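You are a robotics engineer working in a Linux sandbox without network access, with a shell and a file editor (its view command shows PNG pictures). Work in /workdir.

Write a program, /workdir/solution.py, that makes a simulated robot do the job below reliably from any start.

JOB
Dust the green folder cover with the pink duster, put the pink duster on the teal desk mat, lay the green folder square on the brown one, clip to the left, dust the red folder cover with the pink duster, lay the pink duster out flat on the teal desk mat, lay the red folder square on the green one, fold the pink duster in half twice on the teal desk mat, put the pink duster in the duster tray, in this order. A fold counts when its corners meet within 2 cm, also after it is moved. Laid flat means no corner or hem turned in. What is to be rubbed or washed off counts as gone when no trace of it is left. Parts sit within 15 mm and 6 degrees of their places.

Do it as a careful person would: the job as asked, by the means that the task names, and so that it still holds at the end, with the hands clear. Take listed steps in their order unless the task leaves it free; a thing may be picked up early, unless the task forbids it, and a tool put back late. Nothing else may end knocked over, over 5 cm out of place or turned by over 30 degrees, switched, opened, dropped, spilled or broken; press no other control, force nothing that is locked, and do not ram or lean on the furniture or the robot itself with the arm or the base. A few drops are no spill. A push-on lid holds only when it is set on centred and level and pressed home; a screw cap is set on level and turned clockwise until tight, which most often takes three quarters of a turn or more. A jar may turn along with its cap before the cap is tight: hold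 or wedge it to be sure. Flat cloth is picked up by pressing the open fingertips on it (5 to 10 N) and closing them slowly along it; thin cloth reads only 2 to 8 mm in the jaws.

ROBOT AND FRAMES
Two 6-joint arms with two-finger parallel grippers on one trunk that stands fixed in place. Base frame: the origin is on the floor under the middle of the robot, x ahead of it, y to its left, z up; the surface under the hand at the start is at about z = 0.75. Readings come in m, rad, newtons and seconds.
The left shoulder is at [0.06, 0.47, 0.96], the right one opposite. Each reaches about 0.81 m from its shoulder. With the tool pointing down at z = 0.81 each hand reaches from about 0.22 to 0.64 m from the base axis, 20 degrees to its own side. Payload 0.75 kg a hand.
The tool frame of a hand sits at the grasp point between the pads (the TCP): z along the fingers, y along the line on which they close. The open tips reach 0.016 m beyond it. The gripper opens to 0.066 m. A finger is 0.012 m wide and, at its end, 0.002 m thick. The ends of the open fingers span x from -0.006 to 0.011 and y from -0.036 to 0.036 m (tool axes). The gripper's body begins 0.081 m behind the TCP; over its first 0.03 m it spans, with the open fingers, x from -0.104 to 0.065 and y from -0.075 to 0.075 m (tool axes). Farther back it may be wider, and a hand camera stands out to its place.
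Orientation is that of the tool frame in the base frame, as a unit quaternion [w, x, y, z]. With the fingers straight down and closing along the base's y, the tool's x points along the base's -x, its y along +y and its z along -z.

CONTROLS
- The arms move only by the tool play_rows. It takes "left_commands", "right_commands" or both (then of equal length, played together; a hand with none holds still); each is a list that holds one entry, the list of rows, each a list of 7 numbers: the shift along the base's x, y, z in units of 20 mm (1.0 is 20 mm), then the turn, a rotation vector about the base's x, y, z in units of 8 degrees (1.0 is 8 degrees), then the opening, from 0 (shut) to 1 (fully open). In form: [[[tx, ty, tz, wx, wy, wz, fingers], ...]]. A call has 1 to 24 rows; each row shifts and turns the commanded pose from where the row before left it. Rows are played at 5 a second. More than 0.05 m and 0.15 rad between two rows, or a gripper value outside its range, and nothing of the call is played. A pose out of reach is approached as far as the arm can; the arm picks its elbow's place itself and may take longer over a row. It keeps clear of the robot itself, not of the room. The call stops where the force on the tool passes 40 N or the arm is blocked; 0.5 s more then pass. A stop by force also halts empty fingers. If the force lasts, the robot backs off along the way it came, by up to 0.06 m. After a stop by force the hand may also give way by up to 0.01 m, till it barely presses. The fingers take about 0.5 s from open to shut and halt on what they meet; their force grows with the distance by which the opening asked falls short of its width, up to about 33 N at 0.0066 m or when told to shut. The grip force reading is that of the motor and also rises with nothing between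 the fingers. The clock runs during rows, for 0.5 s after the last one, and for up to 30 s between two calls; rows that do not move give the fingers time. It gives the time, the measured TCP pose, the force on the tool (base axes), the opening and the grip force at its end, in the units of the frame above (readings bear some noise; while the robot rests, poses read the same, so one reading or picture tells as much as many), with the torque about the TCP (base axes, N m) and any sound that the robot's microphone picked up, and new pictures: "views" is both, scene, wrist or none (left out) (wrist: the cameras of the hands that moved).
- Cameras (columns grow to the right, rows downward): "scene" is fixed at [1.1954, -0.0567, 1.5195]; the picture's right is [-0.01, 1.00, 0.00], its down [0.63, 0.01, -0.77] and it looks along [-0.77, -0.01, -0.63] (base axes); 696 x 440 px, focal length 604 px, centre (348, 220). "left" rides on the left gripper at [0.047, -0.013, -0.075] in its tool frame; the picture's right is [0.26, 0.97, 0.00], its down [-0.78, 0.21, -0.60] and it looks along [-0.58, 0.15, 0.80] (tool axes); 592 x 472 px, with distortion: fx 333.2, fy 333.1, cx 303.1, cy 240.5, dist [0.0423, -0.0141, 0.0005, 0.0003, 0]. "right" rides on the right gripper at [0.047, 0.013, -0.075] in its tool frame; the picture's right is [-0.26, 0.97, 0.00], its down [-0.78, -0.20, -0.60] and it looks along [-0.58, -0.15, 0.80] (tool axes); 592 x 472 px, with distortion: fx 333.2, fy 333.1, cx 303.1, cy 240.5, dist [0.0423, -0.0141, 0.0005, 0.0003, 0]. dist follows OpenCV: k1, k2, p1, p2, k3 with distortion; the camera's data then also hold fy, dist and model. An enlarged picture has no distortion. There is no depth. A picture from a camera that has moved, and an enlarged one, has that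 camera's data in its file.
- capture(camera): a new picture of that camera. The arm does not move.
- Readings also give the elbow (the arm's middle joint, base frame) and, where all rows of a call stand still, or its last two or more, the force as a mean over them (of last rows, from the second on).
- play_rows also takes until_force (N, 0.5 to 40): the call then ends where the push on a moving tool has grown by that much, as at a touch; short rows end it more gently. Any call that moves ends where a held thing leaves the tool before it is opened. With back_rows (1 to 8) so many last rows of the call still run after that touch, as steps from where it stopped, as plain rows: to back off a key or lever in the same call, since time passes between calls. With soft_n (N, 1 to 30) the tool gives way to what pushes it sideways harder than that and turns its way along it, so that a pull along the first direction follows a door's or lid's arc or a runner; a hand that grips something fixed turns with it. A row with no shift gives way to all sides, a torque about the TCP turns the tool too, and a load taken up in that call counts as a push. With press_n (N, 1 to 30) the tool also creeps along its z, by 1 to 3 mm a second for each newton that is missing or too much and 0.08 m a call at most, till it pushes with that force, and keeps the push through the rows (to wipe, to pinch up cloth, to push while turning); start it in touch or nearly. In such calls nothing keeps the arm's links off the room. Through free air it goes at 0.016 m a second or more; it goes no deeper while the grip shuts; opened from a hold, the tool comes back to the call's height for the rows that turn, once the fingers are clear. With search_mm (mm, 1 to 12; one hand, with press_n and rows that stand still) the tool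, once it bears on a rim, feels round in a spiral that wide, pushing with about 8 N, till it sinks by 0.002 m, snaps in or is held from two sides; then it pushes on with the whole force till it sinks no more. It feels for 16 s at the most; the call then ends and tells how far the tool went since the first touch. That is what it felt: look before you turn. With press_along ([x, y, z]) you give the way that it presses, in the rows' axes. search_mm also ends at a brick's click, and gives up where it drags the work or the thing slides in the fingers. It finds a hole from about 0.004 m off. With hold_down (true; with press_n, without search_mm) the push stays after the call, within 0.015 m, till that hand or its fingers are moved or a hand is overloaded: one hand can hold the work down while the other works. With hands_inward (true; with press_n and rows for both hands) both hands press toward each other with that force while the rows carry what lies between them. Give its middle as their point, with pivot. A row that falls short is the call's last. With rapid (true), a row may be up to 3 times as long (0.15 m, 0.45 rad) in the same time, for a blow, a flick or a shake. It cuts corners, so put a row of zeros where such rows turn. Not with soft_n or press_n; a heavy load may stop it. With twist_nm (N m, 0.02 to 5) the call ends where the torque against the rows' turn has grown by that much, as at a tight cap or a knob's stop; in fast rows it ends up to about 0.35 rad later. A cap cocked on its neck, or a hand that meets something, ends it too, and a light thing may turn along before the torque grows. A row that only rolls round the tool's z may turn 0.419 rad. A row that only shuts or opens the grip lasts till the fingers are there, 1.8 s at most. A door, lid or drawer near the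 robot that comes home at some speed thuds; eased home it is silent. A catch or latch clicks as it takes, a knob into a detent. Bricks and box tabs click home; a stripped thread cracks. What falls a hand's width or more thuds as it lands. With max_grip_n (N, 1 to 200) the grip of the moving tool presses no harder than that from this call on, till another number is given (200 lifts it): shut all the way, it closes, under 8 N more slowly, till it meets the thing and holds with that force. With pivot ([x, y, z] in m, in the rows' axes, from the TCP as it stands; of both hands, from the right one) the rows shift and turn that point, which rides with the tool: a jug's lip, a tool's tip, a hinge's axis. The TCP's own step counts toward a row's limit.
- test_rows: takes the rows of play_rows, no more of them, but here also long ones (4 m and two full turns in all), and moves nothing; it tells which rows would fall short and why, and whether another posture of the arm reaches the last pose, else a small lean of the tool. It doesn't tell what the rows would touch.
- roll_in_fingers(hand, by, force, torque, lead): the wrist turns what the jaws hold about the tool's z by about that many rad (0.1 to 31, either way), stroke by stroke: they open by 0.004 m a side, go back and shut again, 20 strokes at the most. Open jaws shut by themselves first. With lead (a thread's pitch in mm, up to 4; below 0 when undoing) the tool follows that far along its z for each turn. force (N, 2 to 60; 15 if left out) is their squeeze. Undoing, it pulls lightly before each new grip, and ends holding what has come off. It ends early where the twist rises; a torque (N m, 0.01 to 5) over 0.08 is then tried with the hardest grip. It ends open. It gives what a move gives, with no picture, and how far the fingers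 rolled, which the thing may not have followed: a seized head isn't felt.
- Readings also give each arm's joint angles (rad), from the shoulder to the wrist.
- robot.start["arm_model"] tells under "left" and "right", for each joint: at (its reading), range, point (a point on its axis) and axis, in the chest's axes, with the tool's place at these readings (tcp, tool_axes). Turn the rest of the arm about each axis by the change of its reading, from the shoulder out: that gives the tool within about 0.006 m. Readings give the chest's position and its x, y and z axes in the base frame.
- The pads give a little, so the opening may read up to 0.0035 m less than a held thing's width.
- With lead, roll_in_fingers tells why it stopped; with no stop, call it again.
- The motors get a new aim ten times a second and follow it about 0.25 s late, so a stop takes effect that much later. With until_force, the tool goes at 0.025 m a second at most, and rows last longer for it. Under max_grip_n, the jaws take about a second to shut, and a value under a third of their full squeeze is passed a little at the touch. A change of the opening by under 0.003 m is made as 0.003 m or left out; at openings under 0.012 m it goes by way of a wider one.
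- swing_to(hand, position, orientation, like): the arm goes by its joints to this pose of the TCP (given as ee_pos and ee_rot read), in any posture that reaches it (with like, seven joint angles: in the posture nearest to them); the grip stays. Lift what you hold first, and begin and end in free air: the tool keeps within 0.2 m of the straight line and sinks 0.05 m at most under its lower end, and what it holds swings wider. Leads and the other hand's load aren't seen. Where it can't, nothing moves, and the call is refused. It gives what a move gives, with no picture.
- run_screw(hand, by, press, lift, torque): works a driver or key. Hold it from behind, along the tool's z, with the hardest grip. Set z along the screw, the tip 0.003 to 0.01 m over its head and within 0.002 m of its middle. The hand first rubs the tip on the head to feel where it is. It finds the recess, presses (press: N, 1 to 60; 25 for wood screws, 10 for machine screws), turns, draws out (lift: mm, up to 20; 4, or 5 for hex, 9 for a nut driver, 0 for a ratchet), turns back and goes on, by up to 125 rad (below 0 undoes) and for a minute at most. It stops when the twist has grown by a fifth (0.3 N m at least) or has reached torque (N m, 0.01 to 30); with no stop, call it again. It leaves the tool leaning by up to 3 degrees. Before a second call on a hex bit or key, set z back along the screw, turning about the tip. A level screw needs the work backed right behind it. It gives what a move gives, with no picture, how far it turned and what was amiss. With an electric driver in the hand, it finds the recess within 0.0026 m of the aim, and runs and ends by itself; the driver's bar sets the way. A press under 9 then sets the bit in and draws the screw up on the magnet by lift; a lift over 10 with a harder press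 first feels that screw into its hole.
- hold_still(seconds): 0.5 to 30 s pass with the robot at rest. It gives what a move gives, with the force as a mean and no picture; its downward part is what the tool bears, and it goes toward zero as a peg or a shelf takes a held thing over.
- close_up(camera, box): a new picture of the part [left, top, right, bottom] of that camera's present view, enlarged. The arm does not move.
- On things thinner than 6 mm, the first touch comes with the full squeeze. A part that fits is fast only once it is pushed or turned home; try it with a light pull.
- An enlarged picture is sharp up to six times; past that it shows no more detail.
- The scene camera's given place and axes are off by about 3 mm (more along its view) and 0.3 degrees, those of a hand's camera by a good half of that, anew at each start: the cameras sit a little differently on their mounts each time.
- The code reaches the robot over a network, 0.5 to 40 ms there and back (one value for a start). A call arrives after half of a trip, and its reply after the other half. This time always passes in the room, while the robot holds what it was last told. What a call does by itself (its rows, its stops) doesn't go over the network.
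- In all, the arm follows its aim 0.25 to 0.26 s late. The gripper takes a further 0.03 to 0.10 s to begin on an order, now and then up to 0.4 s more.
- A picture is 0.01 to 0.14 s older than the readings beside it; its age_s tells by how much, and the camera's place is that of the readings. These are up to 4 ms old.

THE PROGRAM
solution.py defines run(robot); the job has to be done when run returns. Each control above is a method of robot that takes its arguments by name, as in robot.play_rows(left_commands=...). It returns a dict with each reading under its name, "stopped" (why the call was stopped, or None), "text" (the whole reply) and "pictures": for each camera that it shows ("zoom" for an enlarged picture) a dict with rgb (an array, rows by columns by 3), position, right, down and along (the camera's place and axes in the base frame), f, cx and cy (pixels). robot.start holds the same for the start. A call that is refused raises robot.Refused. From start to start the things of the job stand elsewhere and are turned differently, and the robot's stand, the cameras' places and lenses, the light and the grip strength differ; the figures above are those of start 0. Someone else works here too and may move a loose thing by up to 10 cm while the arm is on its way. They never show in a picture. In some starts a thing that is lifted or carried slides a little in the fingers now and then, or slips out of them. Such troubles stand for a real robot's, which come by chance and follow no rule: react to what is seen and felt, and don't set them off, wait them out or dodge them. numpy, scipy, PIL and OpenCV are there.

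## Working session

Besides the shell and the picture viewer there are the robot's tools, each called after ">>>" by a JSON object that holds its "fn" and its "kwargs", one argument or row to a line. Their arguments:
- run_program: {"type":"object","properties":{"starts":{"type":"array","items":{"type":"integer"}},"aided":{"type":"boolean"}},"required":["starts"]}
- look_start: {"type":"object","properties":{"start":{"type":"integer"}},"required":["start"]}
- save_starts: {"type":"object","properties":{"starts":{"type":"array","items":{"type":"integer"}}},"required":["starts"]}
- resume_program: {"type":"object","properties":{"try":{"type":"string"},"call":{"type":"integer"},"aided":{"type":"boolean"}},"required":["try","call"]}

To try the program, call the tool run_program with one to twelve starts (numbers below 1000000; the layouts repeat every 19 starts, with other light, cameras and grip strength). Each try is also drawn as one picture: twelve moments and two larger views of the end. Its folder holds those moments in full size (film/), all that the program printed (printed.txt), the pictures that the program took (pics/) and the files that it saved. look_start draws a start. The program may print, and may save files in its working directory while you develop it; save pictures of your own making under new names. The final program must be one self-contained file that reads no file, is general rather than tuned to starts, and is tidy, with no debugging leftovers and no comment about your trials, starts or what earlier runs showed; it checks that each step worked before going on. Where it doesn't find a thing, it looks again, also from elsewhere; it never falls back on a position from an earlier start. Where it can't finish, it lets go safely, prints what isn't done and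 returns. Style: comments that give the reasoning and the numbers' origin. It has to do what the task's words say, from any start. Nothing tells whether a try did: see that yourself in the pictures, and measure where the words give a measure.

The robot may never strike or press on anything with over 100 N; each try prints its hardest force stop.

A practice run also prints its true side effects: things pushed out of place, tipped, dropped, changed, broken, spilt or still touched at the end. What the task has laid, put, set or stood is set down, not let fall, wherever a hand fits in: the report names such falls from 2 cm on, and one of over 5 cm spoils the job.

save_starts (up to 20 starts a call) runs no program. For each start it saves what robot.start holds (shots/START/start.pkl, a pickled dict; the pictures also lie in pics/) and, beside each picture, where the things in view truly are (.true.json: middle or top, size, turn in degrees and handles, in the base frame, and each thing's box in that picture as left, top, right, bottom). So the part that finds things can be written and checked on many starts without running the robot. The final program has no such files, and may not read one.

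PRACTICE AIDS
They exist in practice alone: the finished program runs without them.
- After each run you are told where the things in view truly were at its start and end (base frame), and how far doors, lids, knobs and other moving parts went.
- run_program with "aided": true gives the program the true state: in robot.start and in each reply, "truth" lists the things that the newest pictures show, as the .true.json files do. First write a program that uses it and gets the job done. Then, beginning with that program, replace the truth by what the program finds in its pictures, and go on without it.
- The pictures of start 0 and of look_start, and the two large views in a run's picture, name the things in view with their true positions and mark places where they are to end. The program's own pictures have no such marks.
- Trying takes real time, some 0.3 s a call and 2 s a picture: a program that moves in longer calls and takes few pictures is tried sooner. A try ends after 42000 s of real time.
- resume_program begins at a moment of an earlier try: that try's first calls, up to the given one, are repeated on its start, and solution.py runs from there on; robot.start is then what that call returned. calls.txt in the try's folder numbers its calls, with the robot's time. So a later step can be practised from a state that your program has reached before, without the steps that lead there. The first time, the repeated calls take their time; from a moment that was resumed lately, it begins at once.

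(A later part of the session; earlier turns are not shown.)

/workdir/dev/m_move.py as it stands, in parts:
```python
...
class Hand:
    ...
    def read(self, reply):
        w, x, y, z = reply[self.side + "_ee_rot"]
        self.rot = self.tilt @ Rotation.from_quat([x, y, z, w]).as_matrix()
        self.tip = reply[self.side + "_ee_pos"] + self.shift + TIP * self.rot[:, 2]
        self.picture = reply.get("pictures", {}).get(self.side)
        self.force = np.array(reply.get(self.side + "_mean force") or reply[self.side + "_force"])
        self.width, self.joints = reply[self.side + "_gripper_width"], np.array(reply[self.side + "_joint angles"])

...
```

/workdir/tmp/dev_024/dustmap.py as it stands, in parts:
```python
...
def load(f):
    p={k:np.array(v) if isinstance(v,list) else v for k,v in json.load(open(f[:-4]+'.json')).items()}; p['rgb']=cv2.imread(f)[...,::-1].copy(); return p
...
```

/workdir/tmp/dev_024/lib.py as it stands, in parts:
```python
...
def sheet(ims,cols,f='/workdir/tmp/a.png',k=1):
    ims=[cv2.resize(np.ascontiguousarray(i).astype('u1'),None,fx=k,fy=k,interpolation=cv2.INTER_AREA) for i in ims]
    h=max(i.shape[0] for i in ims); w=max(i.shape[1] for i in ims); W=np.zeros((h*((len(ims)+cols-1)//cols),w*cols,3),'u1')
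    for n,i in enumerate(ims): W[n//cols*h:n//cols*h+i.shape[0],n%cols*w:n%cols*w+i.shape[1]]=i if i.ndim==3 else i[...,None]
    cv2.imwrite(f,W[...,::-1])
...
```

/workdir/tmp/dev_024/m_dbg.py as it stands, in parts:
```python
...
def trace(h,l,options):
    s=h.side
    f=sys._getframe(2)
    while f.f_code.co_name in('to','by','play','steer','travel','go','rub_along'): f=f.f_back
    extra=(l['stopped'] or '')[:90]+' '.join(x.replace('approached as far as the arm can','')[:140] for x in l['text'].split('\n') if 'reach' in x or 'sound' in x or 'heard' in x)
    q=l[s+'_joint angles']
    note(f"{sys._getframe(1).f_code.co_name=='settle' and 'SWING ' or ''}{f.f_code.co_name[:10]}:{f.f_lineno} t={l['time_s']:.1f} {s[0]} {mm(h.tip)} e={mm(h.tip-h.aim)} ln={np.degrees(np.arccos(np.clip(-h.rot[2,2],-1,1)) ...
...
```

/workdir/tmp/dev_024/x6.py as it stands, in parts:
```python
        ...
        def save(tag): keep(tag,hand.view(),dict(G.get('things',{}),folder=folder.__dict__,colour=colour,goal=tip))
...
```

```bash
cd /workdir; cat dev/foldsum.py; python dev/foldsum.py 025 fold1,inspect,wall,in1,end '# gap seen'; python dev/foldsum.py 024 fold1,inspect,wall,in1,end '# gap seen'
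```

```text
import re,glob,sys,numpy as np
# corners relative to bottom-right (c2) in the strip's axes (ahead, across) for each stage
for f in sorted(glob.glob(f'runs/{sys.argv[1]}_*/trace.txt')):
    t=open(f).read(); L=t.split('### fold the duster twice')
    if len(L)<2: continue
    v=re.search(r'# variant (.*)',t); a=re.findall(r'across \[\s*(\S+)\s+(\S+)\s*\] corner \[(.*)\]',t)
    R=np.eye(2); ref=None
    if a: c=np.array(a[0][:2],float); R=np.array([[c[1],-c[0]],c]); ref=np.array(a[0][2].split(),float)
    print(f[14:18],v and v[1],'yaw',round(np.degrees(np.arctan2(R[0,1],R[0,0]))))
    for l in '\n'.join(L[1:]).split('\n'):
        m=re.match(r'## (\w+) (\[\[.*\]\])',l)
        if m and m[1] in sys.argv[2].split(','):
            o=np.array([[int(x) for x in r.split()] for r in re.findall(r'\[([-\d ]+)\]',m[2])])
            g=max(np.linalg.norm((a-b)[:2]) for a in o for b in o); Q=np.eye(2) if m[1] in('end','in','wall') else R
            r=lambda d:'%3d %3d'%tuple(np.round(Q@d[:2]))
            if g>100: print(f"  {m[1]:8} L top-bot {r(o[0]-o[3])} R top-bot {r(o[1]-o[2])}")
            else: print(f"  {m[1]:8} c1 {r(o[1]-o[2])} c0 {r(o[0]-o[2])} c3 {r(o[3]-o[2])} gap {g:2.0f} z",*(o[[1,0,3],2]-o[2,2]),'' if ref is None or Q is not R else ' c2 '+r(o[2,:2]-ref))
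        elif len(sys.argv)>3 and re.match(sys.argv[3],l) or 'Failed:' in l or 'Blocked:' in l: print('    ',l[:44])
7011 None yaw 18
  fold1    L top-bot -13 -13 R top-bot   0 -14
  inspect  c1   2  -7 c0  -6 -11 c3   5   0 gap 16 z 4 11 19  c2  -3  10
     # gap seen 12
  wall     c1   3 -10 c0  -6 -14 c3   4  -7 gap 15 z 3 8 16 
  in1      c1   3  -4 c0  -6  -2 c3   3   2 gap 10 z 21 29 32  c2  80 366
  end      c1   4  -8 c0  -5 -11 c3   2   2 gap 15 z 3 11 18 
7014 None yaw 0
  fold1    L top-bot  -3 -14 R top-bot  -1  -5
     <run_path>.Failed: the folded duster's end d
     <run_path>.Failed: the duster's corners coul
     <run_path>.Failed: the duster's corners coul
7016 None yaw 11
  fold1    L top-bot  -6 -11 R top-bot  -1 -10
  inspect  c1   1  -3 c0  -2  -4 c3   3  10 gap 14 z 5 13 21  c2   2   5
     # gap seen 9
  wall     c1   2  -6 c0  -1  -9 c3   4  -2 gap  9 z 4 10 17 
  in1      c1   2  -1 c0  -2  -4 c3   5   2 gap  9 z 9 18 21  c2  28 299
  end      c1   1  -1 c0   0  -4 c3   7   9 gap 15 z 6 14 21 
7020 None yaw 2
  fold1    L top-bot   2  -9 R top-bot   0 -10
  inspect  c1   0  -3 c0   4  -2 c3   4   7 gap 11 z 6 14 19  c2   0   1
     # gap seen 14
  wall     c1   1  -3 c0   5  -4 c3   5   6 gap 10 z 6 12 18 
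  in1      c1   1  -1 c0   5  -2 c3   5   6 gap  8 z 9 16 18  c2  45 236
  end      c1   1  -2 c0   6  -2 c3   6  10 gap 13 z 5 13 18 
7026 None yaw 10
  fold1    L top-bot   5  -5 R top-bot  -6  -5
  inspect  c1  -3   2 c0  13 -10 c3   6   5 gap 20 z 6 10 17  c2   2   3
     # gap seen 22
  wall     c1  -1  -2 c0  15 -14 c3   9  -3 gap 21 z 5 11 16 
  in1      c1   1  -1 c0  13  -9 c3  10  -1 gap 16 z 7 23 20  c2  22 327
  end      c1   0   0 c0  15 -10 c3  11   6 gap 18 z 6 14 18 
7027 None yaw 18
  fold1    L top-bot  -8  -9 R top-bot  -6  -8
  inspect  c1  -3  -4 c0  -1  -7 c3   3   4 gap 12 z 5 13 21  c2   5  -2
     # gap seen 19
  wall     c1  -1 -11 c0   1 -14 c3   5  -7 gap 14 z 4 11 18 
  in1      c1  -4 -10 c0  -2 -11 c3   5  -9 gap 11 z 9 23 29  c2  86 391
  end      c1   0 -11 c0   2 -14 c3   6  -2 gap 14 z 4 13 21 
7031 None yaw 0
     <run_path>.Blocked: stopped in row 4 (left h
     <run_path>.Blocked: stopped in row 3 (left h
     <run_path>.Blocked: stopped in row 3 (left h
7040 None yaw 3
  fold1    L top-bot  -6 -13 R top-bot  -5 -13
  inspect  c1  -2  -3 c0   2 -12 c3  -4   5 gap 18 z 5 9 11  c2   1   3
     # gap seen 17
  wall     c1  -2  -7 c0   1 -21 c3  -6  -3 gap 21 z 4 6 10 
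  in1      c1  -1  -2 c0  -1 -10 c3  -7  -1 gap 11 z 6 28 17  c2 -12 236
  end      c1  -1  -2 c0   2 -17 c3  -4   0 gap 18 z 6 10 13 
7041 None yaw 19
  fold1    L top-bot   2 -11 R top-bot   0 -13
  inspect  c1   1  -7 c0   3 -10 c3   3  -1 gap 11 z 4 12 23  c2  -4  10
     # gap seen 9
  wall     c1   2  -8 c0   3 -13 c3   1  -4 gap 13 z 4 10 18 
  in1      c1   1  -9 c0   1 -11 c3   1  -3 gap 11 z 7 26 28  c2 140 343
  end      c1   4  -9 c0   6 -15 c3   4  -2 gap 16 z 3 11 20 
7043 None yaw 18
  fold1    L top-bot  -2  -7 R top-bot  -2 -10
  inspect  c1   3  -8 c0   9  -9 c3   7  11 gap 21 z 3 12 17  c2  -2   0
     # gap seen 22
  wall     c1   1 -10 c0   7 -12 c3   7  10 gap 22 z 4 12 17 
  in1      c1  -1  -9 c0   5  -9 c3   7  15 gap 25 z 17 25 17  c2  65 379
  end      c1   2 -11 c0   9 -11 c3   2  15 gap 27 z 2 12 16 
7048 None yaw 20
  fold1    L top-bot  -8 -16 R top-bot   0 -11
  inspect  c1   1 -12 c0   4 -11 c3  12  -3 gap 14 z -2 13 22  c2  -2  18
     # gap seen 14
  wall     c1   4 -14 c0   5 -11 c3  12  -8 gap 15 z 0 11 18 
  in1      c1   0  -8 c0   5  -7 c3  13  -8 gap 15 z 20 25 32  c2  92 377
  end      c1   4 -10 c0   7  -9 c3  13   2 gap 15 z 2 13 22 
7012 None yaw 19
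  fold1    L top-bot  -3 -18 R top-bot  -3 -11
  inspect  c1   3  -6 c0  -5   0 c3  -2   6 gap 13 z 5 11 19  c2  -2  11
     # gap seen 19
  wall     c1   8 -11 c0   1  -3 c3   4   3 gap 15 z 2 10 16 
  in1      c1   5 -10 c0   1   3 c3   4   6 gap 16 z 4 10 17  c2  73 369
  end      c1   9  -9 c0   2   5 c3   4  13 gap 23 z 2 10 18 
7013 None yaw 18
  fold1    L top-bot  -1 -14 R top-bot  -1 -10
  inspect  c1   1  -3 c0   6   0 c3   5   9 gap 13 z 5 12 19  c2  -5   9
     # gap seen 16
  wall     c1   3  -5 c0   8   0 c3   6   9 gap 14 z 4 11 17 
  in1      c1   4  -5 c0  10  -1 c3  11   4 gap 12 z 9 12 15  c2  87 354
  end      c1   3  -2 c0   8   6 c3   7  15 gap 17 z 5 12 18 
7015 None yaw 3
  fold1    L top-bot  -2 -16 R top-bot  -1 -13
  inspect  c1   4  -3 c0   3  -6 c3   1   9 gap 15 z 4 12 19  c2   0   6
     # gap seen 12
  wall     c1   4  -5 c0   3  -9 c3   6   4 gap 13 z 3 10 17 
  in1      c1   3  -3 c0   6  -4 c3   9   6 gap 11 z 4 21 21  c2  10 254
  end      c1   4  -3 c0   7  -7 c3  10   8 gap 15 z 4 12 17 
7018 None yaw 18
  fold1    L top-bot  -3 -17 R top-bot   0 -15
  inspect  c1   1 -10 c0  -2 -11 c3   3  -2 gap 11 z 5 12 20  c2   0  14
     # gap seen 10
  wall     c1   4 -11 c0   0 -15 c3   2  -8 gap 15 z 3 9 16 
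  in1      c1   2 -14 c0  -2 -16 c3   0 -12 gap 16 z 2 10 18  c2 101 352
  end      c1   7 -12 c0   4 -16 c3   5  -4 gap 16 z 3 11 18 
7019 None yaw 19
  fold1    L top-bot  -5 -12 R top-bot  -2 -11
  inspect  c1   2  -5 c0  -2  -8 c3   3   5 gap 14 z 5 12 21  c2   0   9
     # gap seen 10
  wall     c1   3  -9 c0  -1 -13 c3   0  -4 gap 13 z 3 8 16 
  in1      c1   3  -4 c0   0  -4 c3   4   4 gap  9 z 14 27 28  c2  61 347
  end      c1   3  -3 c0   1  -8 c3   1   6 gap 14 z 4 13 20 
7021 None yaw 4
  fold1    L top-bot  -2 -15 R top-bot  -3 -10
  inspect  c1   0  -6 c0  -3  -5 c3   1   0 gap  6 z 4 13 21  c2   1   8
     # gap seen 11
  wall     c1   2 -11 c0  -2 -10 c3   0  -7 gap 11 z 3 11 17 
  in1      c1   4  -3 c0   1   0 c3   5   0 gap  5 z 22 27 34  c2   0 268
  end      c1   3 -10 c0   0  -7 c3   4   0 gap 10 z 3 13 19 
7022 None yaw 19
  fold1    L top-bot  -1 -13 R top-bot  -1 -11
  inspect  c1   2  -5 c0   1  -4 c3   7   7 gap 13 z 4 13 21  c2   8  27
     # gap seen 10
  wall     c1   5  -7 c0   2  -7 c3   6   3 gap 11 z 2 10 17 
  in1      c1   4  -4 c0   1   0 c3   6   9 gap 13 z 5 13 18  c2 162 353
  end      c1   4  -2 c0   2   0 c3   3  13 gap 15 z 5 13 19 
7023 None yaw 16
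  fold1    L top-bot -10 -17 R top-bot   0 -12
  inspect  c1   1  -3 c0   0  -1 c3   8   6 gap 12 z 5 14 22  c2   1   5
     # gap seen 11
  wall     c1   1  -4 c0   1  -2 c3   7   6 gap 12 z 5 12 18 
  in1      c1   3  -4 c0   5  -1 c3  10   5 gap 11 z 12 17 19  c2  91 358
  end      c1   2  -2 c0   3   2 c3   6  13 gap 16 z 5 14 21 
7024 None yaw 20
  fold1    L top-bot  -7 -10 R top-bot  -3 -11
  inspect  c1  -1  -7 c0  -4  -5 c3   1   5 gap 12 z 4 12 21  c2   0   4
     # gap seen 15
  wall     c1   2 -10 c0  -1  -8 c3   1   2 gap 12 z 3 10 17 
  in1      c1  -1  -7 c0  -2  -6 c3   2   2 gap 10 z 4 14 20  c2  76 371
  end      c1   3  -7 c0   1  -5 c3   3   6 gap 13 z 4 12 20 
7025 None yaw 1
  fold1    L top-bot  -5 -10 R top-bot  -7  -9
  inspect  c1  -5  -6 c0  -5 -11 c3  -2  -3 gap 12 z 3 10 20  c2   6   5
     # gap seen 19
  wall     c1  -4  -9 c0  -4 -16 c3   1 -13 gap 16 z 2 7 15 
  in1      c1  -1  -1 c0   0  -7 c3   7  -3 gap  8 z 26 37 44  c2   1 253
  end      c1  -1  -8 c0  -1 -17 c3   4  -8 gap 17 z 4 10 21 
7028 None yaw 16
  fold1    L top-bot  -5 -12 R top-bot  -1 -11
  inspect  c1   1 -10 c0   6 -11 c3  12  -5 gap 13 z 3 12 21  c2  -4  14
     # gap seen 12
  wall     c1   2 -10 c0   5 -12 c3  11  -6 gap 13 z 3 10 20 
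  in1      c1   2  -5 c0   4 -10 c3  11  -8 gap 14 z 22 31 36  c2  78 374
  end      c1   2  -8 c0   6 -11 c3  14  -2 gap 14 z 3 12 21 
7029 None yaw 19
  fold1    L top-bot  -7 -13 R top-bot  -5 -13
  inspect  c1  -2 -11 c0  -4 -14 c3   1  -3 gap 15 z 3 11 21  c2   2  12
     # gap seen 14
  wall     c1   3 -13 c0   2 -16 c3   5  -7 gap 16 z 2 9 16 
  in1      c1   1  -9 c0   2  -9 c3   6  -5 gap  9 z 12 25 28  c2 108 368
  end      c1   4  -9 c0   4 -12 c3   2   2 gap 14 z 3 12 19 
```

```bash
cd /workdir; cat > tmp/g1.py <<'E'
import re,glob,sys,numpy as np
rows=[]
st=['inspect','spine','lifted','wall','in1','in','let','end']
for f in sorted(glob.glob('runs/02[245]_*/trace.txt')):
    t=open(f).read(); L=t.split('### fold the duster twice')
    if len(L)!=2 or 'nudging' in t: continue
    a=re.findall(r'across \[\s*(\S+)\s+(\S+)\s*\] corner',t)
    R=np.eye(2)
    if a: c=np.array(a[0],float); R=np.array([[c[1],-c[0]],c])
    D={}
    for l in L[1].split('\n'):
        m=re.match(r'## (\w+) (\[\[.*\]\]) (\S+) (\S+)',l)
        if m and m[1] in st:
            o=np.array([[int(x) for x in r.split()] for r in re.findall(r'\[([-\d ]+)\]',m[2])])
            Q=R if m[1] in('inspect','spine','lifted') else np.eye(2)
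            D[m[1]]=np.r_[((o[[1,0,3],:2]-o[2,:2])@Q.T)[:,1],((o[[1,0,3],:2]-o[2,:2])@Q.T)[:,0],float(m[4])*1000]
    w=re.findall(r'# off lifted left (\[.*\]) w (\S+)',L[1]); dn=re.findall(r'# off down left (\[.*\])',L[1])
    if 'spine' in D and 'end' in D and np.abs(D['spine'][:3]).max()<40:
        print(f[5:8],f[14:18],' | '.join('%3d %3d %3d'%tuple(D[s][:3].round()) for s in ('spine','lifted','wall','in','let','end')),'top',D['spine'][6].round(),D['end'][6].round(),dn[-1],w[-1]); rows.append([D[s] for s in ('spine','lifted','wall','in','let','end')])
a=np.array(rows); print('mean y',a.mean(0)[:,:3].round(1).tolist()); print('sd y',a.std(0)[:,:3].round(1).tolist()); print('mean x',a.mean(0)[:,3:6].round(1).tolist()); print('sd x',a.std(0)[:,3:6].round(1).tolist())
np.save('tmp/g1.npy',a)
E
python tmp/g1.py
```

```text
022 2030  -5 -18 -13 |  -8 -22 -21 | -12 -27 -26 | -10 -23 -16 | -11 -23 -15 | -11 -23 -15 top 791.0 787.0 [3 -3 7] ('[17 -33 24]', '9.5')
022 3011  -8  -9  -3 | -10 -11  -7 | -11 -11  -7 |  -9  -8   1 |  -9  -8   1 |  -9  -8   1 top 803.0 794.0 [3 -3 7] ('[17 -34 26]', '9.7')
022 4020  -8 -10  -1 | -13 -15  -8 | -12 -14  -8 |  -9 -11  -4 | -10 -12   0 | -10 -12   0 top 797.0 789.0 [0 0 3] ('[19 -31 26]', '9.6')
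022 4022  -9  -9  -3 | -13 -14  -9 | -13  -4   0 | -11  -4   1 | -11  -4   2 | -11  -4   2 top 801.0 793.0 [1 1 7] ('[13 -32 20]', '8.6')
022 4023  -4 -15  -3 |  -5 -17  -6 |  -6 -19  -9 |  -1 -11  -1 |  -1 -12   2 |  -1 -12   2 top 795.0 788.0 [3 -4 8] ('[10 -34 28]', '9.4')
022 5001  -4  -8   2 |  -4 -10  -2 |  -6 -12  -6 |  -5  -9  -1 |  -5  -9   3 |  -5  -9   3 top 799.0 790.0 [1 0 5] ('[13 -32 25]', '8.8')
022 5003 -11 -15 -15 | -12 -16 -21 | -18 -20 -29 | -16 -16 -21 | -16 -16 -19 | -16 -16 -19 top 792.0 788.0 [2 -3 6] ('[11 -34 29]', '9.2')
022 5009  -6  -6   4 |  -9 -10  -2 | -10 -10  -4 |  -6  -8   4 |  -6  -7   5 |  -6  -7   5 top 796.0 791.0 [0 0 5] ('[15 -30 29]', '9.0')
022 5014  -7 -10  -5 |  -6 -14 -14 | -12 -14 -14 | -11 -13 -12 | -11 -13 -10 | -11 -13 -10 top 799.0 787.0 [2 -2 8] ('[16 -36 32]', '9.5')
022 5015  -6  -9   0 | -13 -17 -14 |  -9 -14 -10 |  -4  -8   2 |  -3  -8   3 |  -3  -8   3 top 805.0 797.0 [1 -2 11] ('[20 -39 23]', '9.4')
022 5017  -9 -11  -2 | -12 -16  -8 | -11 -16  -9 | -10 -13  -4 | -10 -13  -2 | -10 -13  -2 top 800.0 786.0 [0 1 3] ('[14 -35 26]', '8.8')
022 5018  -9  -9   0 |  -9  -9  -4 | -10 -12 -10 | -11 -16 -10 | -10 -16  -9 | -10 -16  -9 top 808.0 790.0 [0 1 3] ('[17 -31 22]', '8.9')
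024 7012  -6   0   6 | -15  -8  -3 | -11  -3   3 |  -9   5  12 |  -9   5  13 |  -9   5  13 top 792.0 789.0 [2 -1 3] ('[19 -30 25]', '11.8')
024 7013  -3   0   9 |  -6  -4   6 |  -5   0   9 |  -1   6  15 |  -2   6  15 |  -2   6  15 top 789.0 786.0 [1 1 4] ('[25 -37 41]', '10.1')
024 7015  -3  -6   9 |  -5  -7   7 |  -5  -9   4 |  -3  -7   7 |  -3  -7   8 |  -3  -7   8 top 795.0 794.0 [-1 1 2] ('[9 -33 27]', '9.2')
024 7018 -10 -11  -2 | -10 -12  -6 | -11 -15  -8 | -12 -16  -4 | -12 -16  -4 | -12 -16  -4 top 792.0 787.0 [-1 2 3] ('[19 -31 25]', '9.1')
024 7019  -5  -8   5 | -10 -14  -4 |  -9 -13  -4 |  -4  -8   5 |  -3  -8   6 |  -3  -8   6 top 795.0 789.0 [2 -1 4] ('[18 -33 21]', '8.5')
024 7021  -6  -5   0 | -12 -12  -8 | -11 -10  -7 | -10  -7   0 | -10  -7   0 | -10  -7   0 top 790.0 788.0 [-1 1 5] ('[5 -37 28]', '9.1')
024 7022  -5  -4   7 | -11 -11  -2 |  -7  -7   3 |  -2  -1  11 |  -2   0  13 |  -2   0  13 top 793.0 789.0 [1 0 4] ('[18 -31 25]', '11.4')
024 7023  -3  -1   6 |  -5  -2   4 |  -4  -2   6 |  -2   1  12 |  -2   2  13 |  -2   2  13 top 791.0 786.0 [-1 0 4] ('[18 -33 23]', '13.6')
024 7024  -7  -5   5 | -10  -8   2 | -10  -8   2 |  -7  -5   6 |  -7  -5   6 |  -7  -5   6 top 795.0 789.0 [0 0 3] ('[21 -29 18]', '8.8')
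024 7025  -6 -11  -3 |  -8 -13 -10 |  -9 -16 -13 |  -8 -17  -8 |  -8 -17  -8 |  -8 -17  -8 top 788.0 787.0 [2 0 4] ('[12 -39 43]', '8.7')
024 7028 -10 -11  -5 | -11 -12  -4 | -10 -12  -6 |  -8 -11  -2 |  -8 -11  -2 |  -8 -11  -2 top 791.0 790.0 [-1 1 3] ('[21 -29 26]', '8.8')
024 7029 -11 -14  -3 | -15 -17 -10 | -13 -16  -7 |  -9 -12   1 |  -9 -12   2 |  -9 -12   2 top 794.0 787.0 [1 -1 6] ('[19 -33 21]', '9.1')
025 7011  -7 -11   0 |  -9 -14  -6 | -10 -14  -7 |  -8 -11   1 |  -8 -11   2 |  -8 -11   2 top 798.0 792.0 [0 0 4] ('[22 -34 23]', '9.3')
025 7016  -3  -4  10 |  -6  -7   0 |  -6  -9  -2 |  -1  -4   7 |  -1  -4   9 |  -1  -4   9 top 792.0 792.0 [0 0 4] ('[16 -37 37]', '8.9')
025 7020  -3  -2   7 |  -1   0  10 |  -3  -4   6 |  -2  -2  10 |  -2  -2  10 |  -2  -2  10 top 787.0 789.0 [0 0 4] ('[7 -30 31]', '8.4')
025 7026   2 -10   5 |  -2 -14  -2 |  -2 -14  -3 |   0  -9   7 |   0 -10   6 |   0 -10   6 top 785.0 785.0 [0 2 3] ('[14 -32 32]', '8.5')
025 7027  -4  -7   4 |  -9 -12  -5 | -11 -14  -7 | -11 -14  -3 | -11 -14  -2 | -11 -14  -2 top 796.0 785.0 [-1 1 3] ('[22 -34 26]', '8.4')
025 7040  -3 -12   5 |  -7 -19  -1 |  -7 -21  -3 |  -2 -17   0 |  -2 -17   0 |  -2 -17   0 top 796.0 792.0 [1 -2 7] ('[7 -33 22]', '9.0')
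025 7041  -7 -10  -1 |  -8 -12  -3 |  -8 -13  -4 |  -8 -15  -3 |  -9 -15  -2 |  -9 -15  -2 top 795.0 789.0 [4 -1 6] ('[20 -36 31]', '9.0')
025 7043  -8  -9  11 | -10 -11  10 | -10 -12  10 | -11 -10  16 | -11 -11  15 | -11 -11  15 top 800.0 792.0 [1 2 3] ('[20 -29 18]', '7.9')
025 7048 -12 -11  -3 | -11 -13 -10 | -14 -11  -8 | -10  -9   2 | -10  -9   2 | -10  -9   2 top 790.0 785.0 [0 0 4] ('[14 -38 26]', '9.1')
mean y [[-6.3, -8.6, 1.0], [-9.0, -11.9, -4.6], [-9.3, -12.0, -5.1], [-7.0, -9.2, 0.9], [-7.0, -9.2, 1.9], [-7.0, -9.2, 1.9]]
sd y [[2.9, 4.3, 6.0], [3.4, 4.6, 7.2], [3.4, 5.6, 8.3], [4.0, 6.3, 8.3], [4.1, 6.4, 8.0], [4.1, 6.4, 8.0]]
mean x [[0.3, -0.0, 3.6], [1.3, -0.0, 3.1], [1.5, -0.1, 3.0], [2.1, 0.3, 3.2], [2.3, 0.4, 2.3], [2.3, 0.4, 2.3]]
sd x [[2.7, 5.2, 4.3], [2.8, 5.4, 4.4], [2.7, 5.7, 4.6], [2.7, 6.9, 6.5], [2.7, 6.8, 6.4], [2.7, 6.8, 6.4]]
```

```bash
cd /workdir; cat > tmp/g2.py <<'E'
import re,glob,sys,numpy as np
rows=[]
for f in sorted(glob.glob('runs/02[45]_*/trace.txt')):
    t=open(f).read(); L=t.split('### fold the duster twice')
    if len(L)!=2 or '## end' not in t: continue
    seen=np.array(re.findall(r'# seen \[(.*?)\]',t)[-1].split(),float)
    a=re.findall(r'across \[\s*(\S+)\s+(\S+)\s*\] corner \[(.*)\]',t); c=np.array(a[0][:2],float); R=np.array([[c[1],-c[0]],c]); ref=np.array(a[0][2].split(),float)
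    g=lambda s:np.array([[int(x) for x in r.split()] for r in re.findall(r'\[([-\d ]+)\]',re.findall(rf'## {s} (\[\[.*\]\])',t)[-1])])[:,:2]
    m=(g('inspect')-ref)@R.T; e=g('end'); e=e-e[2]
    def gap(d):
        o=e+np.outer([.21,.10,0,.31],[0,d]); return max(np.linalg.norm(a-b) for a in o for b in o)
    ds=np.arange(-40,41); best=ds[np.argmin([gap(d) for d in ds])]
    rows.append((seen,gap,best)); print(f[14:18],'seen',seen,'true c0,c1,c2,c3',m.round().astype(int).tolist(),'best',best,[round(gap(d)) for d in(-22,-11,0,6)])
s=np.array([r[0][1] for r in rows]); b=np.array([r[2] for r in rows]); print(np.polyfit(s,b,1),np.corrcoef(s,b)[0,1])
for k,s0 in((0,0),(0,-99),(2,-2),(2,0),(3,0),(3,-2),(3,2),(4,0)):
    G=np.array([r[1](-8 if s0==-99 else np.clip(-k*(r[0][1]-s0),-22,6)) for r in rows]); print(k,s0,G.mean().round(1),np.sort(G)[-6:].round())
E
python tmp/g2.py
```

```text
7012 seen [-8. 11.] true c0,c1,c2,c3 [[-8, 11], [1, 5], [-2, 11], [-4, 17]] best -35 [18, 20, 23, 24]
7013 seen [3. 8.] true c0,c1,c2,c3 [[2, 9], [-4, 5], [-5, 9], [0, 18]] best -40 [13, 15, 17, 19]
7015 seen [2. 0.] true c0,c1,c2,c3 [[3, 0], [4, 3], [0, 6], [2, 15]] best -20 [14, 14, 15, 16]
7018 seen [-1.  1.] true c0,c1,c2,c3 [[-1, 3], [1, 4], [0, 14], [3, 12]] best 15 [21, 19, 16, 15]
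7019 seen [-2.  1.] true c0,c1,c2,c3 [[-2, 1], [1, 4], [0, 9], [3, 14]] best -19 [13, 13, 14, 15]
7021 seen [-5.  2.] true c0,c1,c2,c3 [[-3, 3], [0, 2], [1, 8], [2, 8]] best 1 [13, 11, 10, 11]
7022 seen [-2.  4.] true c0,c1,c2,c3 [[9, 22], [11, 22], [8, 27], [15, 34]] best -40 [11, 13, 15, 16]
7023 seen [1. 4.] true c0,c1,c2,c3 [[1, 4], [2, 1], [1, 5], [9, 11]] best -40 [11, 13, 16, 17]
7024 seen [-7. -2.] true c0,c1,c2,c3 [[-4, -1], [0, -3], [0, 4], [1, 9]] best -19 [10, 11, 13, 14]
7025 seen [ 2. -7.] true c0,c1,c2,c3 [[1, -6], [1, -1], [6, 5], [4, 2]] best 23 [22, 19, 17, 16]
7028 seen [0. 5.] true c0,c1,c2,c3 [[2, 3], [-3, 4], [-4, 14], [8, 9]] best 5 [17, 15, 14, 14]
7029 seen [-5. -3.] true c0,c1,c2,c3 [[-2, -2], [0, 1], [2, 12], [3, 8]] best -5 [17, 15, 14, 15]
7011 seen [-8.  0.] true c0,c1,c2,c3 [[-9, 0], [-1, 3], [-3, 10], [2, 11]] best -9 [16, 14, 15, 15]
7016 seen [-1.  0.] true c0,c1,c2,c3 [[0, 1], [3, 1], [2, 5], [5, 14]] best -36 [13, 14, 15, 15]
7020 seen [4. 3.] true c0,c1,c2,c3 [[4, -1], [0, -2], [0, 1], [4, 8]] best -25 [10, 11, 13, 14]
7026 seen [12. -7.] true c0,c1,c2,c3 [[15, -8], [-1, 4], [2, 3], [7, 8]] best 10 [21, 19, 18, 18]
7027 seen [  1. -10.] true c0,c1,c2,c3 [[4, -9], [1, -6], [5, -2], [8, 3]] best 5 [19, 16, 14, 13]
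7040 seen [ 2. -8.] true c0,c1,c2,c3 [[3, -9], [-1, 0], [1, 3], [-3, 8]] best -3 [22, 19, 18, 19]
7041 seen [-3. -1.] true c0,c1,c2,c3 [[-1, -1], [-3, 3], [-4, 10], [-1, 9]] best 10 [21, 18, 16, 15]
7043 seen [  6. -11.] true c0,c1,c2,c3 [[6, -9], [0, -9], [-2, 0], [5, 11]] best -40 [25, 26, 27, 28]
7048 seen [1. 4.] true c0,c1,c2,c3 [[1, 7], [-1, 6], [-2, 18], [9, 15]] best -11 [15, 13, 15, 16]
[ -1.45596409 -13.41598974] -0.41165046736294664
0 0 15.0 [15. 15. 15. 15. 15. 15.]
0 -99 13.7 [14. 14. 14. 14. 14. 14.]
2 -2 14.7 [15. 16. 16. 16. 16. 16.]
2 0 14.9 [16. 16. 16. 16. 16. 16.]
3 0 15.0 [16. 16. 16. 16. 16. 16.]
3 -2 14.8 [16. 16. 16. 16. 16. 16.]
3 2 15.3 [16. 16. 16. 16. 16. 16.]
4 0 15.1 [16. 16. 16. 16. 16. 16.]
```

```bash
cd /workdir; cat > tmp/g3.py <<'E'
import numpy as np
a=np.load('tmp/g1.npy'); mat=a[:,0]; end=a[:,5]
def gap(e,d):
    o=np.r_[[[0,0]],np.c_[e[3:6],e[:3]+d*np.array([.10,.21,.31])]]; return max(np.linalg.norm(p-q) for p in o for q in o)
rng=np.random.default_rng(0)
for name,sig in(('c0-c1',mat[:,1]-mat[:,0]),('c3-c1',mat[:,2]-mat[:,0]),('c0-c2',mat[:,1]),('c3-c2',mat[:,2])):
    best=[]
    for k in(0,1,2,3,4):
        for s0 in np.percentile(sig,[10,30,50,70,90]):
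            G=np.array([[gap(e,np.clip(-k*(s+rng.normal()*2-s0),-16,6)) for e,s in zip(end,sig)] for _ in range(10)])
            best.append((np.mean(1/(1+np.exp(-(G-20)/1.5))).round(3),k,s0.round(),G.mean().round(1)))
    print(name,best[0],sorted(best)[:3])
E
python tmp/g3.py
```

```text
c0-c1 (np.float64(0.17), 0, np.float64(-8.0), np.float64(15.8)) [(np.float64(0.145), 4, np.float64(-0.0), np.float64(15.4)), (np.float64(0.147), 2, np.float64(-0.0), np.float64(15.5)), (np.float64(0.15), 3, np.float64(-2.0), np.float64(15.4))]
c3-c1 (np.float64(0.17), 0, np.float64(2.0), np.float64(15.8)) [(np.float64(0.145), 4, np.float64(10.0), np.float64(15.4)), (np.float64(0.147), 2, np.float64(8.0), np.float64(15.3)), (np.float64(0.149), 3, np.float64(8.0), np.float64(15.3))]
c0-c2 (np.float64(0.17), 0, np.float64(-14.0), np.float64(15.8)) [(np.float64(0.14), 3, np.float64(-7.0), np.float64(15.4)), (np.float64(0.14), 4, np.float64(-7.0), np.float64(15.3)), (np.float64(0.143), 2, np.float64(-7.0), np.float64(15.4))]
c3-c2 (np.float64(0.17), 0, np.float64(-4.0), np.float64(15.8)) [(np.float64(0.15), 3, np.float64(5.0), np.float64(15.5)), (np.float64(0.15), 4, np.float64(5.0), np.float64(15.4)), (np.float64(0.152), 2, np.float64(5.0), np.float64(15.6))]
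```

```bash
cd /workdir; grep -n "def pat" -A28 tmp/dev_018/m_job.py | head -60; grep -oh "^## [a-zA-Z0-9]*" runs/018_start3003/trace.txt | uniq | tail -22 | tr '\n' ' '
```

```text
589:    def pat(self, point, direction, protrusion):
590-        """With the sides of both open fingers, push what protrudes beyond that point of an edge back to it."""
591-        hand, rot = self.right, pointing(azimuth(direction))
592-        end = at_height(point - direction * 0.006, MAT_TOP + 0.004)
593-        start = end - direction * (max(protrusion, 0) + 0.022)
594-        play(hand.path().to(start + 0.05 * Z, rot, JAW, step=0.035))
595-        steer((hand, start + 0.016 * Z, rot))
596-        steer((hand, start + 0.004 * Z + 0.006 * direction, rot), step=0.008)
597-        steer((hand, end - 0.007 * direction, rot), step=0.008)
598-        log("patting", [Goal(hand, end)]) #D
599-        steer((hand, end, rot), step=0.008)
600-        log("patting", [Goal(hand, end)]) #D
601-        play(hand.path().by(-0.03 * direction + 0.008 * Z, step=0.015).by(0.06 * Z))
602-        log("patted") #D
603-
604-    def even_up(self, corner, across):
605-        """Pat the hems, which were laid a little too far, flush with the bottom corner."""
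606-        ahead = np.cross(across, Z)
607-        seen = self.look_at_packet(corner, across)
608-        beyond = corner - seen if seen is not None else 0.02 * (ahead + across)
609-        self.pat(corner + ahead * (0.012 + JAW / 2) - across * PAT[1], across, beyond @ across)
610-        self.pat(corner + across * (0.010 + JAW / 2) - ahead * PAT[0], ahead, beyond @ ahead)
611-        self.look_at_packet(corner, across)
612-
613-    def fold_twice(self):
614-        if not self.lies_flat():
615-            self.lay_flat()
616-        self.packet = self.second_fold(self.first_fold())
617-
## low ## down ## shut ## lifted ## dragged ## over2 ## placed ## inspect ## patting ## patted ## patting ## patted ## inspect ## fold2 ## find ## low ## down ## shut ## lifted ## wall ## in ## end 
```

```bash
cd /workdir; python dev/foldsum.py 018 inspect,patted,end | cut -c1-80 | awk '/yaw/{n=0} {n++; if(n!=5) print}'
```

```text
2016 2 (0 -0.001) (-0.006 -0.005) yaw 20
  inspect  c1  -2  -5 c0 -14  -1 c3 -15  10 gap 19 z 5 11 18  c2   1  -1
  patted   c1  -3  -1 c0 -15   2 c3 -16  13 gap 21 z 5 11 17  c2   1  -3
  patted   c1   3  -4 c0 -11   1 c3 -14  12 gap 23 z 4 8 14  c2   0  -2
  end      c1   2  -7 c0 -11  -2 c3 -10   8 gap 19 z 4 10 16 
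2021 7 (-0.005 -0.007) (-0.011 -0.013) yaw 18
  inspect  c1  -2 -12 c0 -16  -5 c3 -13  -4 gap 17 z 4 6 17  c2   2   5
  patted   c1  -1  -9 c0 -16  -2 c3 -13   0 gap 17 z 4 6 17  c2   4   6
  patted   c1   2 -10 c0 -12  -2 c3 -10   0 gap 16 z 3 3 13  c2   5   6
  end      c1   6 -14 c0 -11  -7 c3  -8  -7 gap 18 z 3 4 14 
2026 12 (-0.005 -0.007) (-0.006 -0.005) yaw 15
  inspect  c1  -4  -5 c0  -6  -3 c3  -3   4 gap  9 z 5 13 19  c2   1  -3
  patted   c1  -2  -4 c0  -4   0 c3  -4   6 gap 10 z 6 15 22  c2   2   0
  patted   c1   1  -5 c0  -1  -1 c3  -2   6 gap 11 z 5 14 20  c2   3  -1
  end      c1   1  -6 c0   4  -4 c3   7   4 gap 12 z 5 13 19 
2030 16 (-0.005 -0.007) (-0.011 -0.013) yaw 19
  inspect  c1  -6  -4 c0 -13 -22 c3  -6 -15 gap 25 z 5 5 18  c2   3   0
  patted   c1  -7  -1 c0 -14 -14 c3  -9  -5 gap 20 z 5 3 19  c2  10   3
  patted   c1  -5  -3 c0 -10 -18 c3  -6  -9 gap 20 z 4 3 18  c2  10   3
  end      c1  -3  -8 c0 -10 -22 c3  -8  -7 gap 24 z 3 3 18 
3003 1 (0.005 0.005) (-0.006 -0.005) yaw 17
  inspect  c1  -3 -10 c0 -23  10 c3 -18  11 gap 28 z 4 3 14  c2  -5   3
  patted   c1  -3 -10 c0 -23  10 c3 -18  11 gap 28 z 4 3 14  c2  -5   3
  patted   c1  -2 -11 c0 -24   8 c3 -20  10 gap 29 z 4 3 13  c2  30   4
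  end      c1   2 -14 c0 -16  10 c3 -10   8 gap 30 z 1 2 15 
3005 3 (-0.005 -0.007) (-0.006 -0.005) yaw 12
     <run_path>.Blocked: stopped in row 2 (right 
  inspect  c1   1   1 c0  -3   6 c3   0  17 gap 17 z 5 13 18  c2   0 -12
  patted   c1   1  -4 c0  -5  -2 c3  -2  11 gap 15 z 14 22 30  c2   5   2
  inspect  c1   1  -4 c0  -1  -1 c3  -3  12 gap 17 z 11 20 27  c2   5   1
  end      c1   4  -2 c0   2  13 c3   6  28 gap 30 z 6 15 19 
3006 4 (0.005 0.005) (-0.011 -0.013) yaw 3
  inspect  c1  -4  -2 c0 -22   0 c3 -22  12 gap 25 z 5 6 19  c2   1  -4
  patted   c1  -6   2 c0 -23   4 c3 -22  16 gap 27 z 5 6 20  c2   1  -4
  patted   c1  -1   0 c0 -17   4 c3 -20  17 gap 26 z 6 5 19  c2   1  -4
  end      c1   1  -8 c0 -15  -4 c3 -16   7 gap 23 z 4 7 20 
3007 5 (0 -0.001) (-0.011 -0.013) yaw 11
  inspect  c1   0  -1 c0 -17   9 c3 -12  16 gap 21 z 6 8 16  c2   1 -10
  patted   c1  -1  -1 c0 -17   8 c3 -14  16 gap 21 z 6 10 19  c2   4  -7
  patted   c1  -2  -1 c0 -16   9 c3 -14  16 gap 21 z 6 10 17  c2   5  -9
  end      c1   5  -6 c0  -9   6 c3  -7  19 gap 28 z 1 5 12 
3011 9 (0.005 0.005) (-0.006 -0.005) yaw 3
  inspect  c1   0  -6 c0  -8  -8 c3  -3  -2 gap 11 z 4 13 21  c2  -3   2
  patted   c1   0  -4 c0  -8  -4 c3  -4   2 gap  9 z 5 12 20  c2  -3   2
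  patted   c1   1  -6 c0  -6  -3 c3  -4   3 gap 10 z 4 14 20  c2  -3   2
  end      c1   4  -8 c0  -6   0 c3  -2   4 gap 13 z 2 11 18 
3012 10 (0 -0.001) (-0.006 -0.005) yaw 3
  inspect  c1  -1  -9 c0 -17  -1 c3 -15   1 gap 18 z 4 8 17  c2   1  -3
  patted   c1   4  -4 c0 -16   2 c3 -14   4 gap 21 z 4 7 17  c2   1  -3
  patted   c1   4  -4 c0 -13   4 c3 -13   5 gap 19 z 3 6 13  c2   3  -4
  end      c1   5 -19 c0 -10  -6 c3  -8  -5 gap 20 z -2 6 13 
3015 13 (0.005 0.005) (-0.011 -0.013) yaw 19
  inspect  c1   1   3 c0 -11 -10 c3  -9   3 gap 17 z 5 7 22  c2  -1  -7
  patted   c1   2   3 c0 -10 -10 c3 -10   4 gap 17 z 5 6 22  c2  -1  -4
  patted   c1   5  -1 c0  -8 -13 c3  -9   2 gap 18 z 5 6 21  c2   0  -4
     <run_path>.Failed: the folded duster is not 
     <run_path>.Failed: the folded duster is not 
     <run_path>.Failed: the folded duster is not 
     <run_path>.Failed: the folded duster is not 
3017 15 (0 -0.001) (-0.011 -0.013) yaw 13
  inspect  c1  -3  -3 c0  -6 -15 c3  -6  -5 gap 16 z 5 11 18  c2   0  -8
  patted   c1   1   0 c0  -7  -5 c3  -6   3 gap  9 z 6 11 18  c2   1  -7
  patted   c1   2  -1 c0  -6  -7 c3  -4   4 gap 11 z 6 12 18  c2   1  -7
  end      c1   4  -6 c0   1 -13 c3   3   1 gap 14 z 4 12 18 
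```

```bash
cd /workdir; cat > tmp/g4.py <<'E'
import re,glob,sys,numpy as np
rows=[]
for f in sorted(glob.glob('runs/02[2345]_*/trace.txt')):
    t=open(f).read(); L=t.split('### fold the duster twice')
    if len(L)<2 or '## inspect' not in L[1]: continue
    t=L[1]; a=re.findall(r'across \[\s*(\S+)\s+(\S+)\s*\] corner \[(.*)\]',t)
    if not a: continue
    c=np.array(a[0][:2],float); R=np.array([[c[1],-c[0]],c])
    def g(s,i=0): return np.array([[int(x) for x in r.split()] for r in re.findall(r'\[([-\d ]+)\]',re.findall(rf'## {s} (\[\[.*\]\])',t)[i])])[:,:2]@R.T
    s=g('fold1'); m=g('inspect'); u=t[t.index('# hem '):]
    w=float(re.findall(r'# off lifted right \[.*\] w (\S+)',u)[0]); dn=np.array(re.findall(r'# off down right \[(.*)\]',u)[0].split(),float); hem=float(u.split()[2])
    top=float(re.findall(r'## inspect \[\[.*\]\] \S+ (\S+)',t)[0])
    r=[(s[0]-s[3])[1],(s[1]-s[2])[1],(s[3]-s[2])[1],(s[0]-s[1])[1],w,dn[1],dn[2],hem,(m[3]-m[0])[1],(m[2]-m[1])[1],(m[3]+m[0]-m[1]-m[2])[1]/2,(m[3]+m[0]-m[1]-m[2])[0]/2,top*1000]
    rows.append(r); print(f[5:8],f[14:18],*['%5.1f'%x for x in r])
a=np.array(rows); n='L R lenB lenT w dy dz hem splayT splayB off offx top'.split(); print(n); print(a.mean(0).round(1)); print(a.std(0).round(1))
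np.set_printoptions(linewidth=200); print(np.corrcoef(a.T)[8:12].round(2))
E
python tmp/g4.py
```

```text
022 2030  -9.0  -7.3 295.6 293.9   5.7  -1.0   3.0   2.3   5.1   5.4 -13.1   4.7 791.0
022 3011 -13.0  -7.5 297.4 291.8   4.7   2.0   3.0   0.8   6.4   7.8  -2.2  -3.2 803.0
022 4020 -13.0 -12.3 296.1 295.4   4.3   2.0   6.0   1.8   9.2   7.9  -1.3   2.2 797.0
022 4022 -10.1 -10.7 295.8 296.4   4.2   1.0   4.0   1.3   6.6   9.2  -1.3   7.0 801.0
022 4023  -8.1  -8.8 295.5 296.3   4.7   3.0   7.0   0.3  12.2   3.9  -7.1   2.3 795.0
022 5001 -15.8  -7.0 296.5 287.6   4.2   1.0   4.0   1.3   9.8   4.2  -1.0  -0.1 799.0
022 5003 -11.7 -12.0 294.2 294.5   4.6   3.0   7.0   3.8  -0.3  11.1  -9.5  -1.4 792.0
022 5009 -14.3  -8.7 297.1 291.5   4.5   1.0   6.0   0.8   9.9   5.9   2.2   5.3 796.0
022 5014 -14.0  -9.1 296.2 291.3   6.2   3.0   7.0   1.8   5.4   6.6  -4.4  -0.9 799.0
022 5015 -12.5  -9.2 295.6 292.2   4.6   1.0   4.0   1.8   8.5   5.7  -1.8   5.2 805.0
022 5017 -11.6  -9.4 295.0 292.8   4.4   2.0   5.0   5.8   8.8   9.1  -2.3  -8.7 800.0
022 5018 -15.0 -13.3 296.4 294.8   4.4   1.0   5.0   2.3   9.3   8.5   0.0  -0.0 808.0
023 6005 -15.3 -11.4 296.1 292.2   4.6  -1.0   2.0   3.8  12.9   9.8  28.1  -1.4 788.0
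023 6006  -9.5  -6.8 296.3 293.6   4.6   3.0   7.0   0.8  14.5   3.5   1.3   2.5 799.0
023 6008 -11.8 -10.9 294.2 293.3   4.3   3.0   5.0   3.3   9.8   4.9   5.6  -1.3 792.0
023 6009 -10.1  -7.2 295.6 292.6   4.6  -1.0   3.0  -0.2  12.4   2.2   8.1   4.9 793.0
023 6011 -11.7  -5.6 296.1 290.0   4.6   0.0   3.0   2.8  19.0   3.4   4.5   6.9 786.0
023 6013 -16.0 -10.7 297.1 291.7   4.6   0.0   3.0   1.8   3.9  10.7   7.0  -6.5 792.0
023 6017 -10.7 -10.1 294.9 294.3   4.4   0.0   3.0   0.8   8.1   8.5   2.2   4.0 789.0
023 6021 -10.3  -6.1 297.6 293.4   4.8  -1.0   3.0  -0.2   4.6   4.5   5.8   3.3 791.0
024 7012 -18.0 -10.7 296.3 289.0   6.1   0.0   2.0   4.8   6.3   6.4   6.1  -5.3 792.0
024 7013 -14.3 -10.1 296.1 292.0   4.3   1.0   5.0  -0.7   8.8   3.5   6.2   5.1 789.0
024 7015 -15.9 -13.0 296.4 293.5   4.6   3.0   6.0   1.8  15.1   3.2   3.0   0.2 795.0
024 7018 -16.8 -14.9 293.9 292.0   4.2   4.0   7.0   2.3   9.2   9.8  -1.6  -0.0 792.0
024 7019 -11.9 -11.0 294.3 293.4   4.1   2.0   7.0   0.3  13.2   4.8   1.1  -0.1 795.0
024 7021 -14.9  -9.8 296.2 291.1   4.1   3.0   5.0   3.3   4.7   6.0   0.6  -1.0 790.0
024 7022 -13.3 -11.4 295.9 294.0   4.2   3.0   7.0   3.3  11.6   5.1   3.9   2.4 793.0
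024 7023 -16.9 -12.4 296.2 291.7   6.2  -1.0   3.0   2.3   7.0   3.4   4.3   3.3 791.0
024 7024 -10.3 -10.7 295.2 295.6   4.0   3.0   8.0   2.3  10.0   7.3   3.7  -1.3 795.0
024 7025  -9.9  -8.9 296.1 295.1   6.1  -2.0   2.0   1.3   8.0   5.9  -4.0  -1.1 788.0
024 7028 -12.2 -11.1 295.8 294.7   4.0   2.0   7.0  -0.7   6.6   9.8  -3.0   8.5 791.0
024 7029 -12.5 -13.2 294.7 295.4   4.6  -1.0   3.0   1.8  11.0  11.0  -3.5  -0.7 794.0
025 7011 -12.6 -13.6 292.7 293.7   4.3  -1.0   2.0   1.8  11.2   6.9  -1.8  -1.1 798.0
025 7016 -11.0 -10.0 296.2 295.2   4.3   0.0   5.0   0.3  13.3   3.3   4.6  -0.1 792.0
025 7020  -9.1 -10.0 294.3 295.3   4.3   3.0   7.0   2.3   9.0   3.0   3.8   4.2 787.0
025 7026  -5.0  -5.0 295.5 295.6   4.4  -2.0   6.0  -2.2  15.5  -1.5  -3.5  11.1 785.0
025 7027  -8.9  -7.6 294.6 293.3   4.1   1.0   7.0   0.8  11.1   4.1   0.7   2.8 796.0
025 7040 -12.7 -12.7 294.5 294.6   4.5  -1.0   3.0  -1.2  17.4   2.9  -2.0   0.4 796.0
025 7041 -11.4 -12.6 293.3 294.6   4.2  -1.0   4.0  -0.7   9.5   6.6  -2.4   2.4 795.0
025 7043  -6.6  -9.8 295.2 298.4   4.3   0.0   8.0   0.8  20.5   8.2   5.2   6.5 800.0
025 7048 -16.3 -10.8 295.4 289.9   4.1   0.0   6.0   1.3   7.7  12.0  -0.9   7.1 790.0
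['L', 'R', 'lenB', 'lenT', 'w', 'dy', 'dz', 'hem', 'splayT', 'splayB', 'off', 'offx', 'top']
[-12.3 -10.1 295.6 293.4   4.6   0.9   4.9   1.5   9.8   6.2   1.    1.7
 794.1]
[2.9 2.3 1.  2.1 0.6 1.7 1.9 1.6 4.1 2.9 6.2 4.  5. ]
[[ 0.32  0.11 -0.15  0.25 -0.27 -0.16  0.14 -0.3   1.   -0.45  0.28  0.29  0.01]
 [-0.36 -0.5  -0.1   0.01 -0.12  0.13 -0.02  0.41 -0.45  1.   -0.04 -0.32  0.21]
 [-0.26 -0.03  0.25 -0.2  -0.11 -0.14 -0.21  0.15  0.28 -0.04  1.   -0.1  -0.24]
 [ 0.43  0.32  0.01  0.24 -0.19 -0.22  0.22 -0.59  0.29 -0.32 -0.1   1.   -0.23]]
```

```bash
cd /workdir; grep -n "52[0-9]\.[0-9] s" runs/025_start7014/calls.txt | tr '\n' ';'; ls runs/025_start7014/pics/*_right.png | tr '\n' ' ' | sed 's/runs.025_start7014.pics.//g'; echo; grep -h -A1 "# off lifted right" runs/025_start70{11,16,20,43}/trace.txt | grep -B1 "## lifted" | cut -c1-120
```

```text
405:405 520.4 s play_rows;406:406 521.7 s play_rows;407:407 521.7 s close_up;408:408 524.4 s play_rows;409:409 524.4 s close_up;410:410 525.8 s play_rows;411:411 525.8 s close_up;412:412 526.7 s play_rows;413:413 528.9 s play_rows;000_right.png 010_right.png 020_right.png 138_right.png 140_right.png 220_right.png 227_right.png 344_right.png 346_right.png 415_right.png 422_right.png 426_right.png 435_right.png 439_right.png 441_right.png 445_right.png 451_right.png 465_right.png 472_right.png 479_right.png 487_right.png 494_right.png 502_right.png 509_right.png 516_right.png 525_right.png 532_right.png 541_right.png 548_right.png 562_right.png 570_right.png 579_right.png 586_right.png 595_right.png 602_right.png 611_right.png 619_right.png 628_right.png 635_right.png 644_right.png 651_right.png 
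# off lifted right [0 -33 17] w 4.3
## lifted [[335 -26 795] [432 -284 762] [427 -274 759] [351 -11 788]] 0.48 0.799 
--
# off lifted right [-2 -35 27] w 4.3
## lifted [[311 -43 785] [370 -319 764] [369 -311 760] [321 -30 782]] 0.46 0.803 
--
# off lifted right [-1 -41 26] w 4.3
## lifted [[297 -48 796] [305 -322 767] [305 -320 760] [299 -40 796]] 0.47 0.808 
--
# off lifted right [1 -32 25] w 4.3
## lifted [[393 -16 789] [480 -278 767] [479 -272 761] [396 -8 787]] 0.47 0.799 
```

```bash
cd /workdir; cat > tmp/p1.py <<'E'
exec(open('/workdir/dev/lib.py').read())
import re
fs=['runs/025_start7014/pics/451_right.png']
for s in (7016,7043,7040,7020,7026):
    p=sorted(glob.glob(f'runs/025_start{s}/pics/*_right.png')); fs.append(p[-3])
print(fs); sheet([cv2.imread(f)[...,::-1] for f in fs],3,k=.8)
E
python tmp/p1.py
```

```text
['runs/025_start7014/pics/451_right.png', 'runs/025_start7016/pics/474_right.png', 'runs/025_start7043/pics/570_right.png', 'runs/025_start7040/pics/621_right.png', 'runs/025_start7020/pics/587_right.png', 'runs/025_start7026/pics/487_right.png']
```

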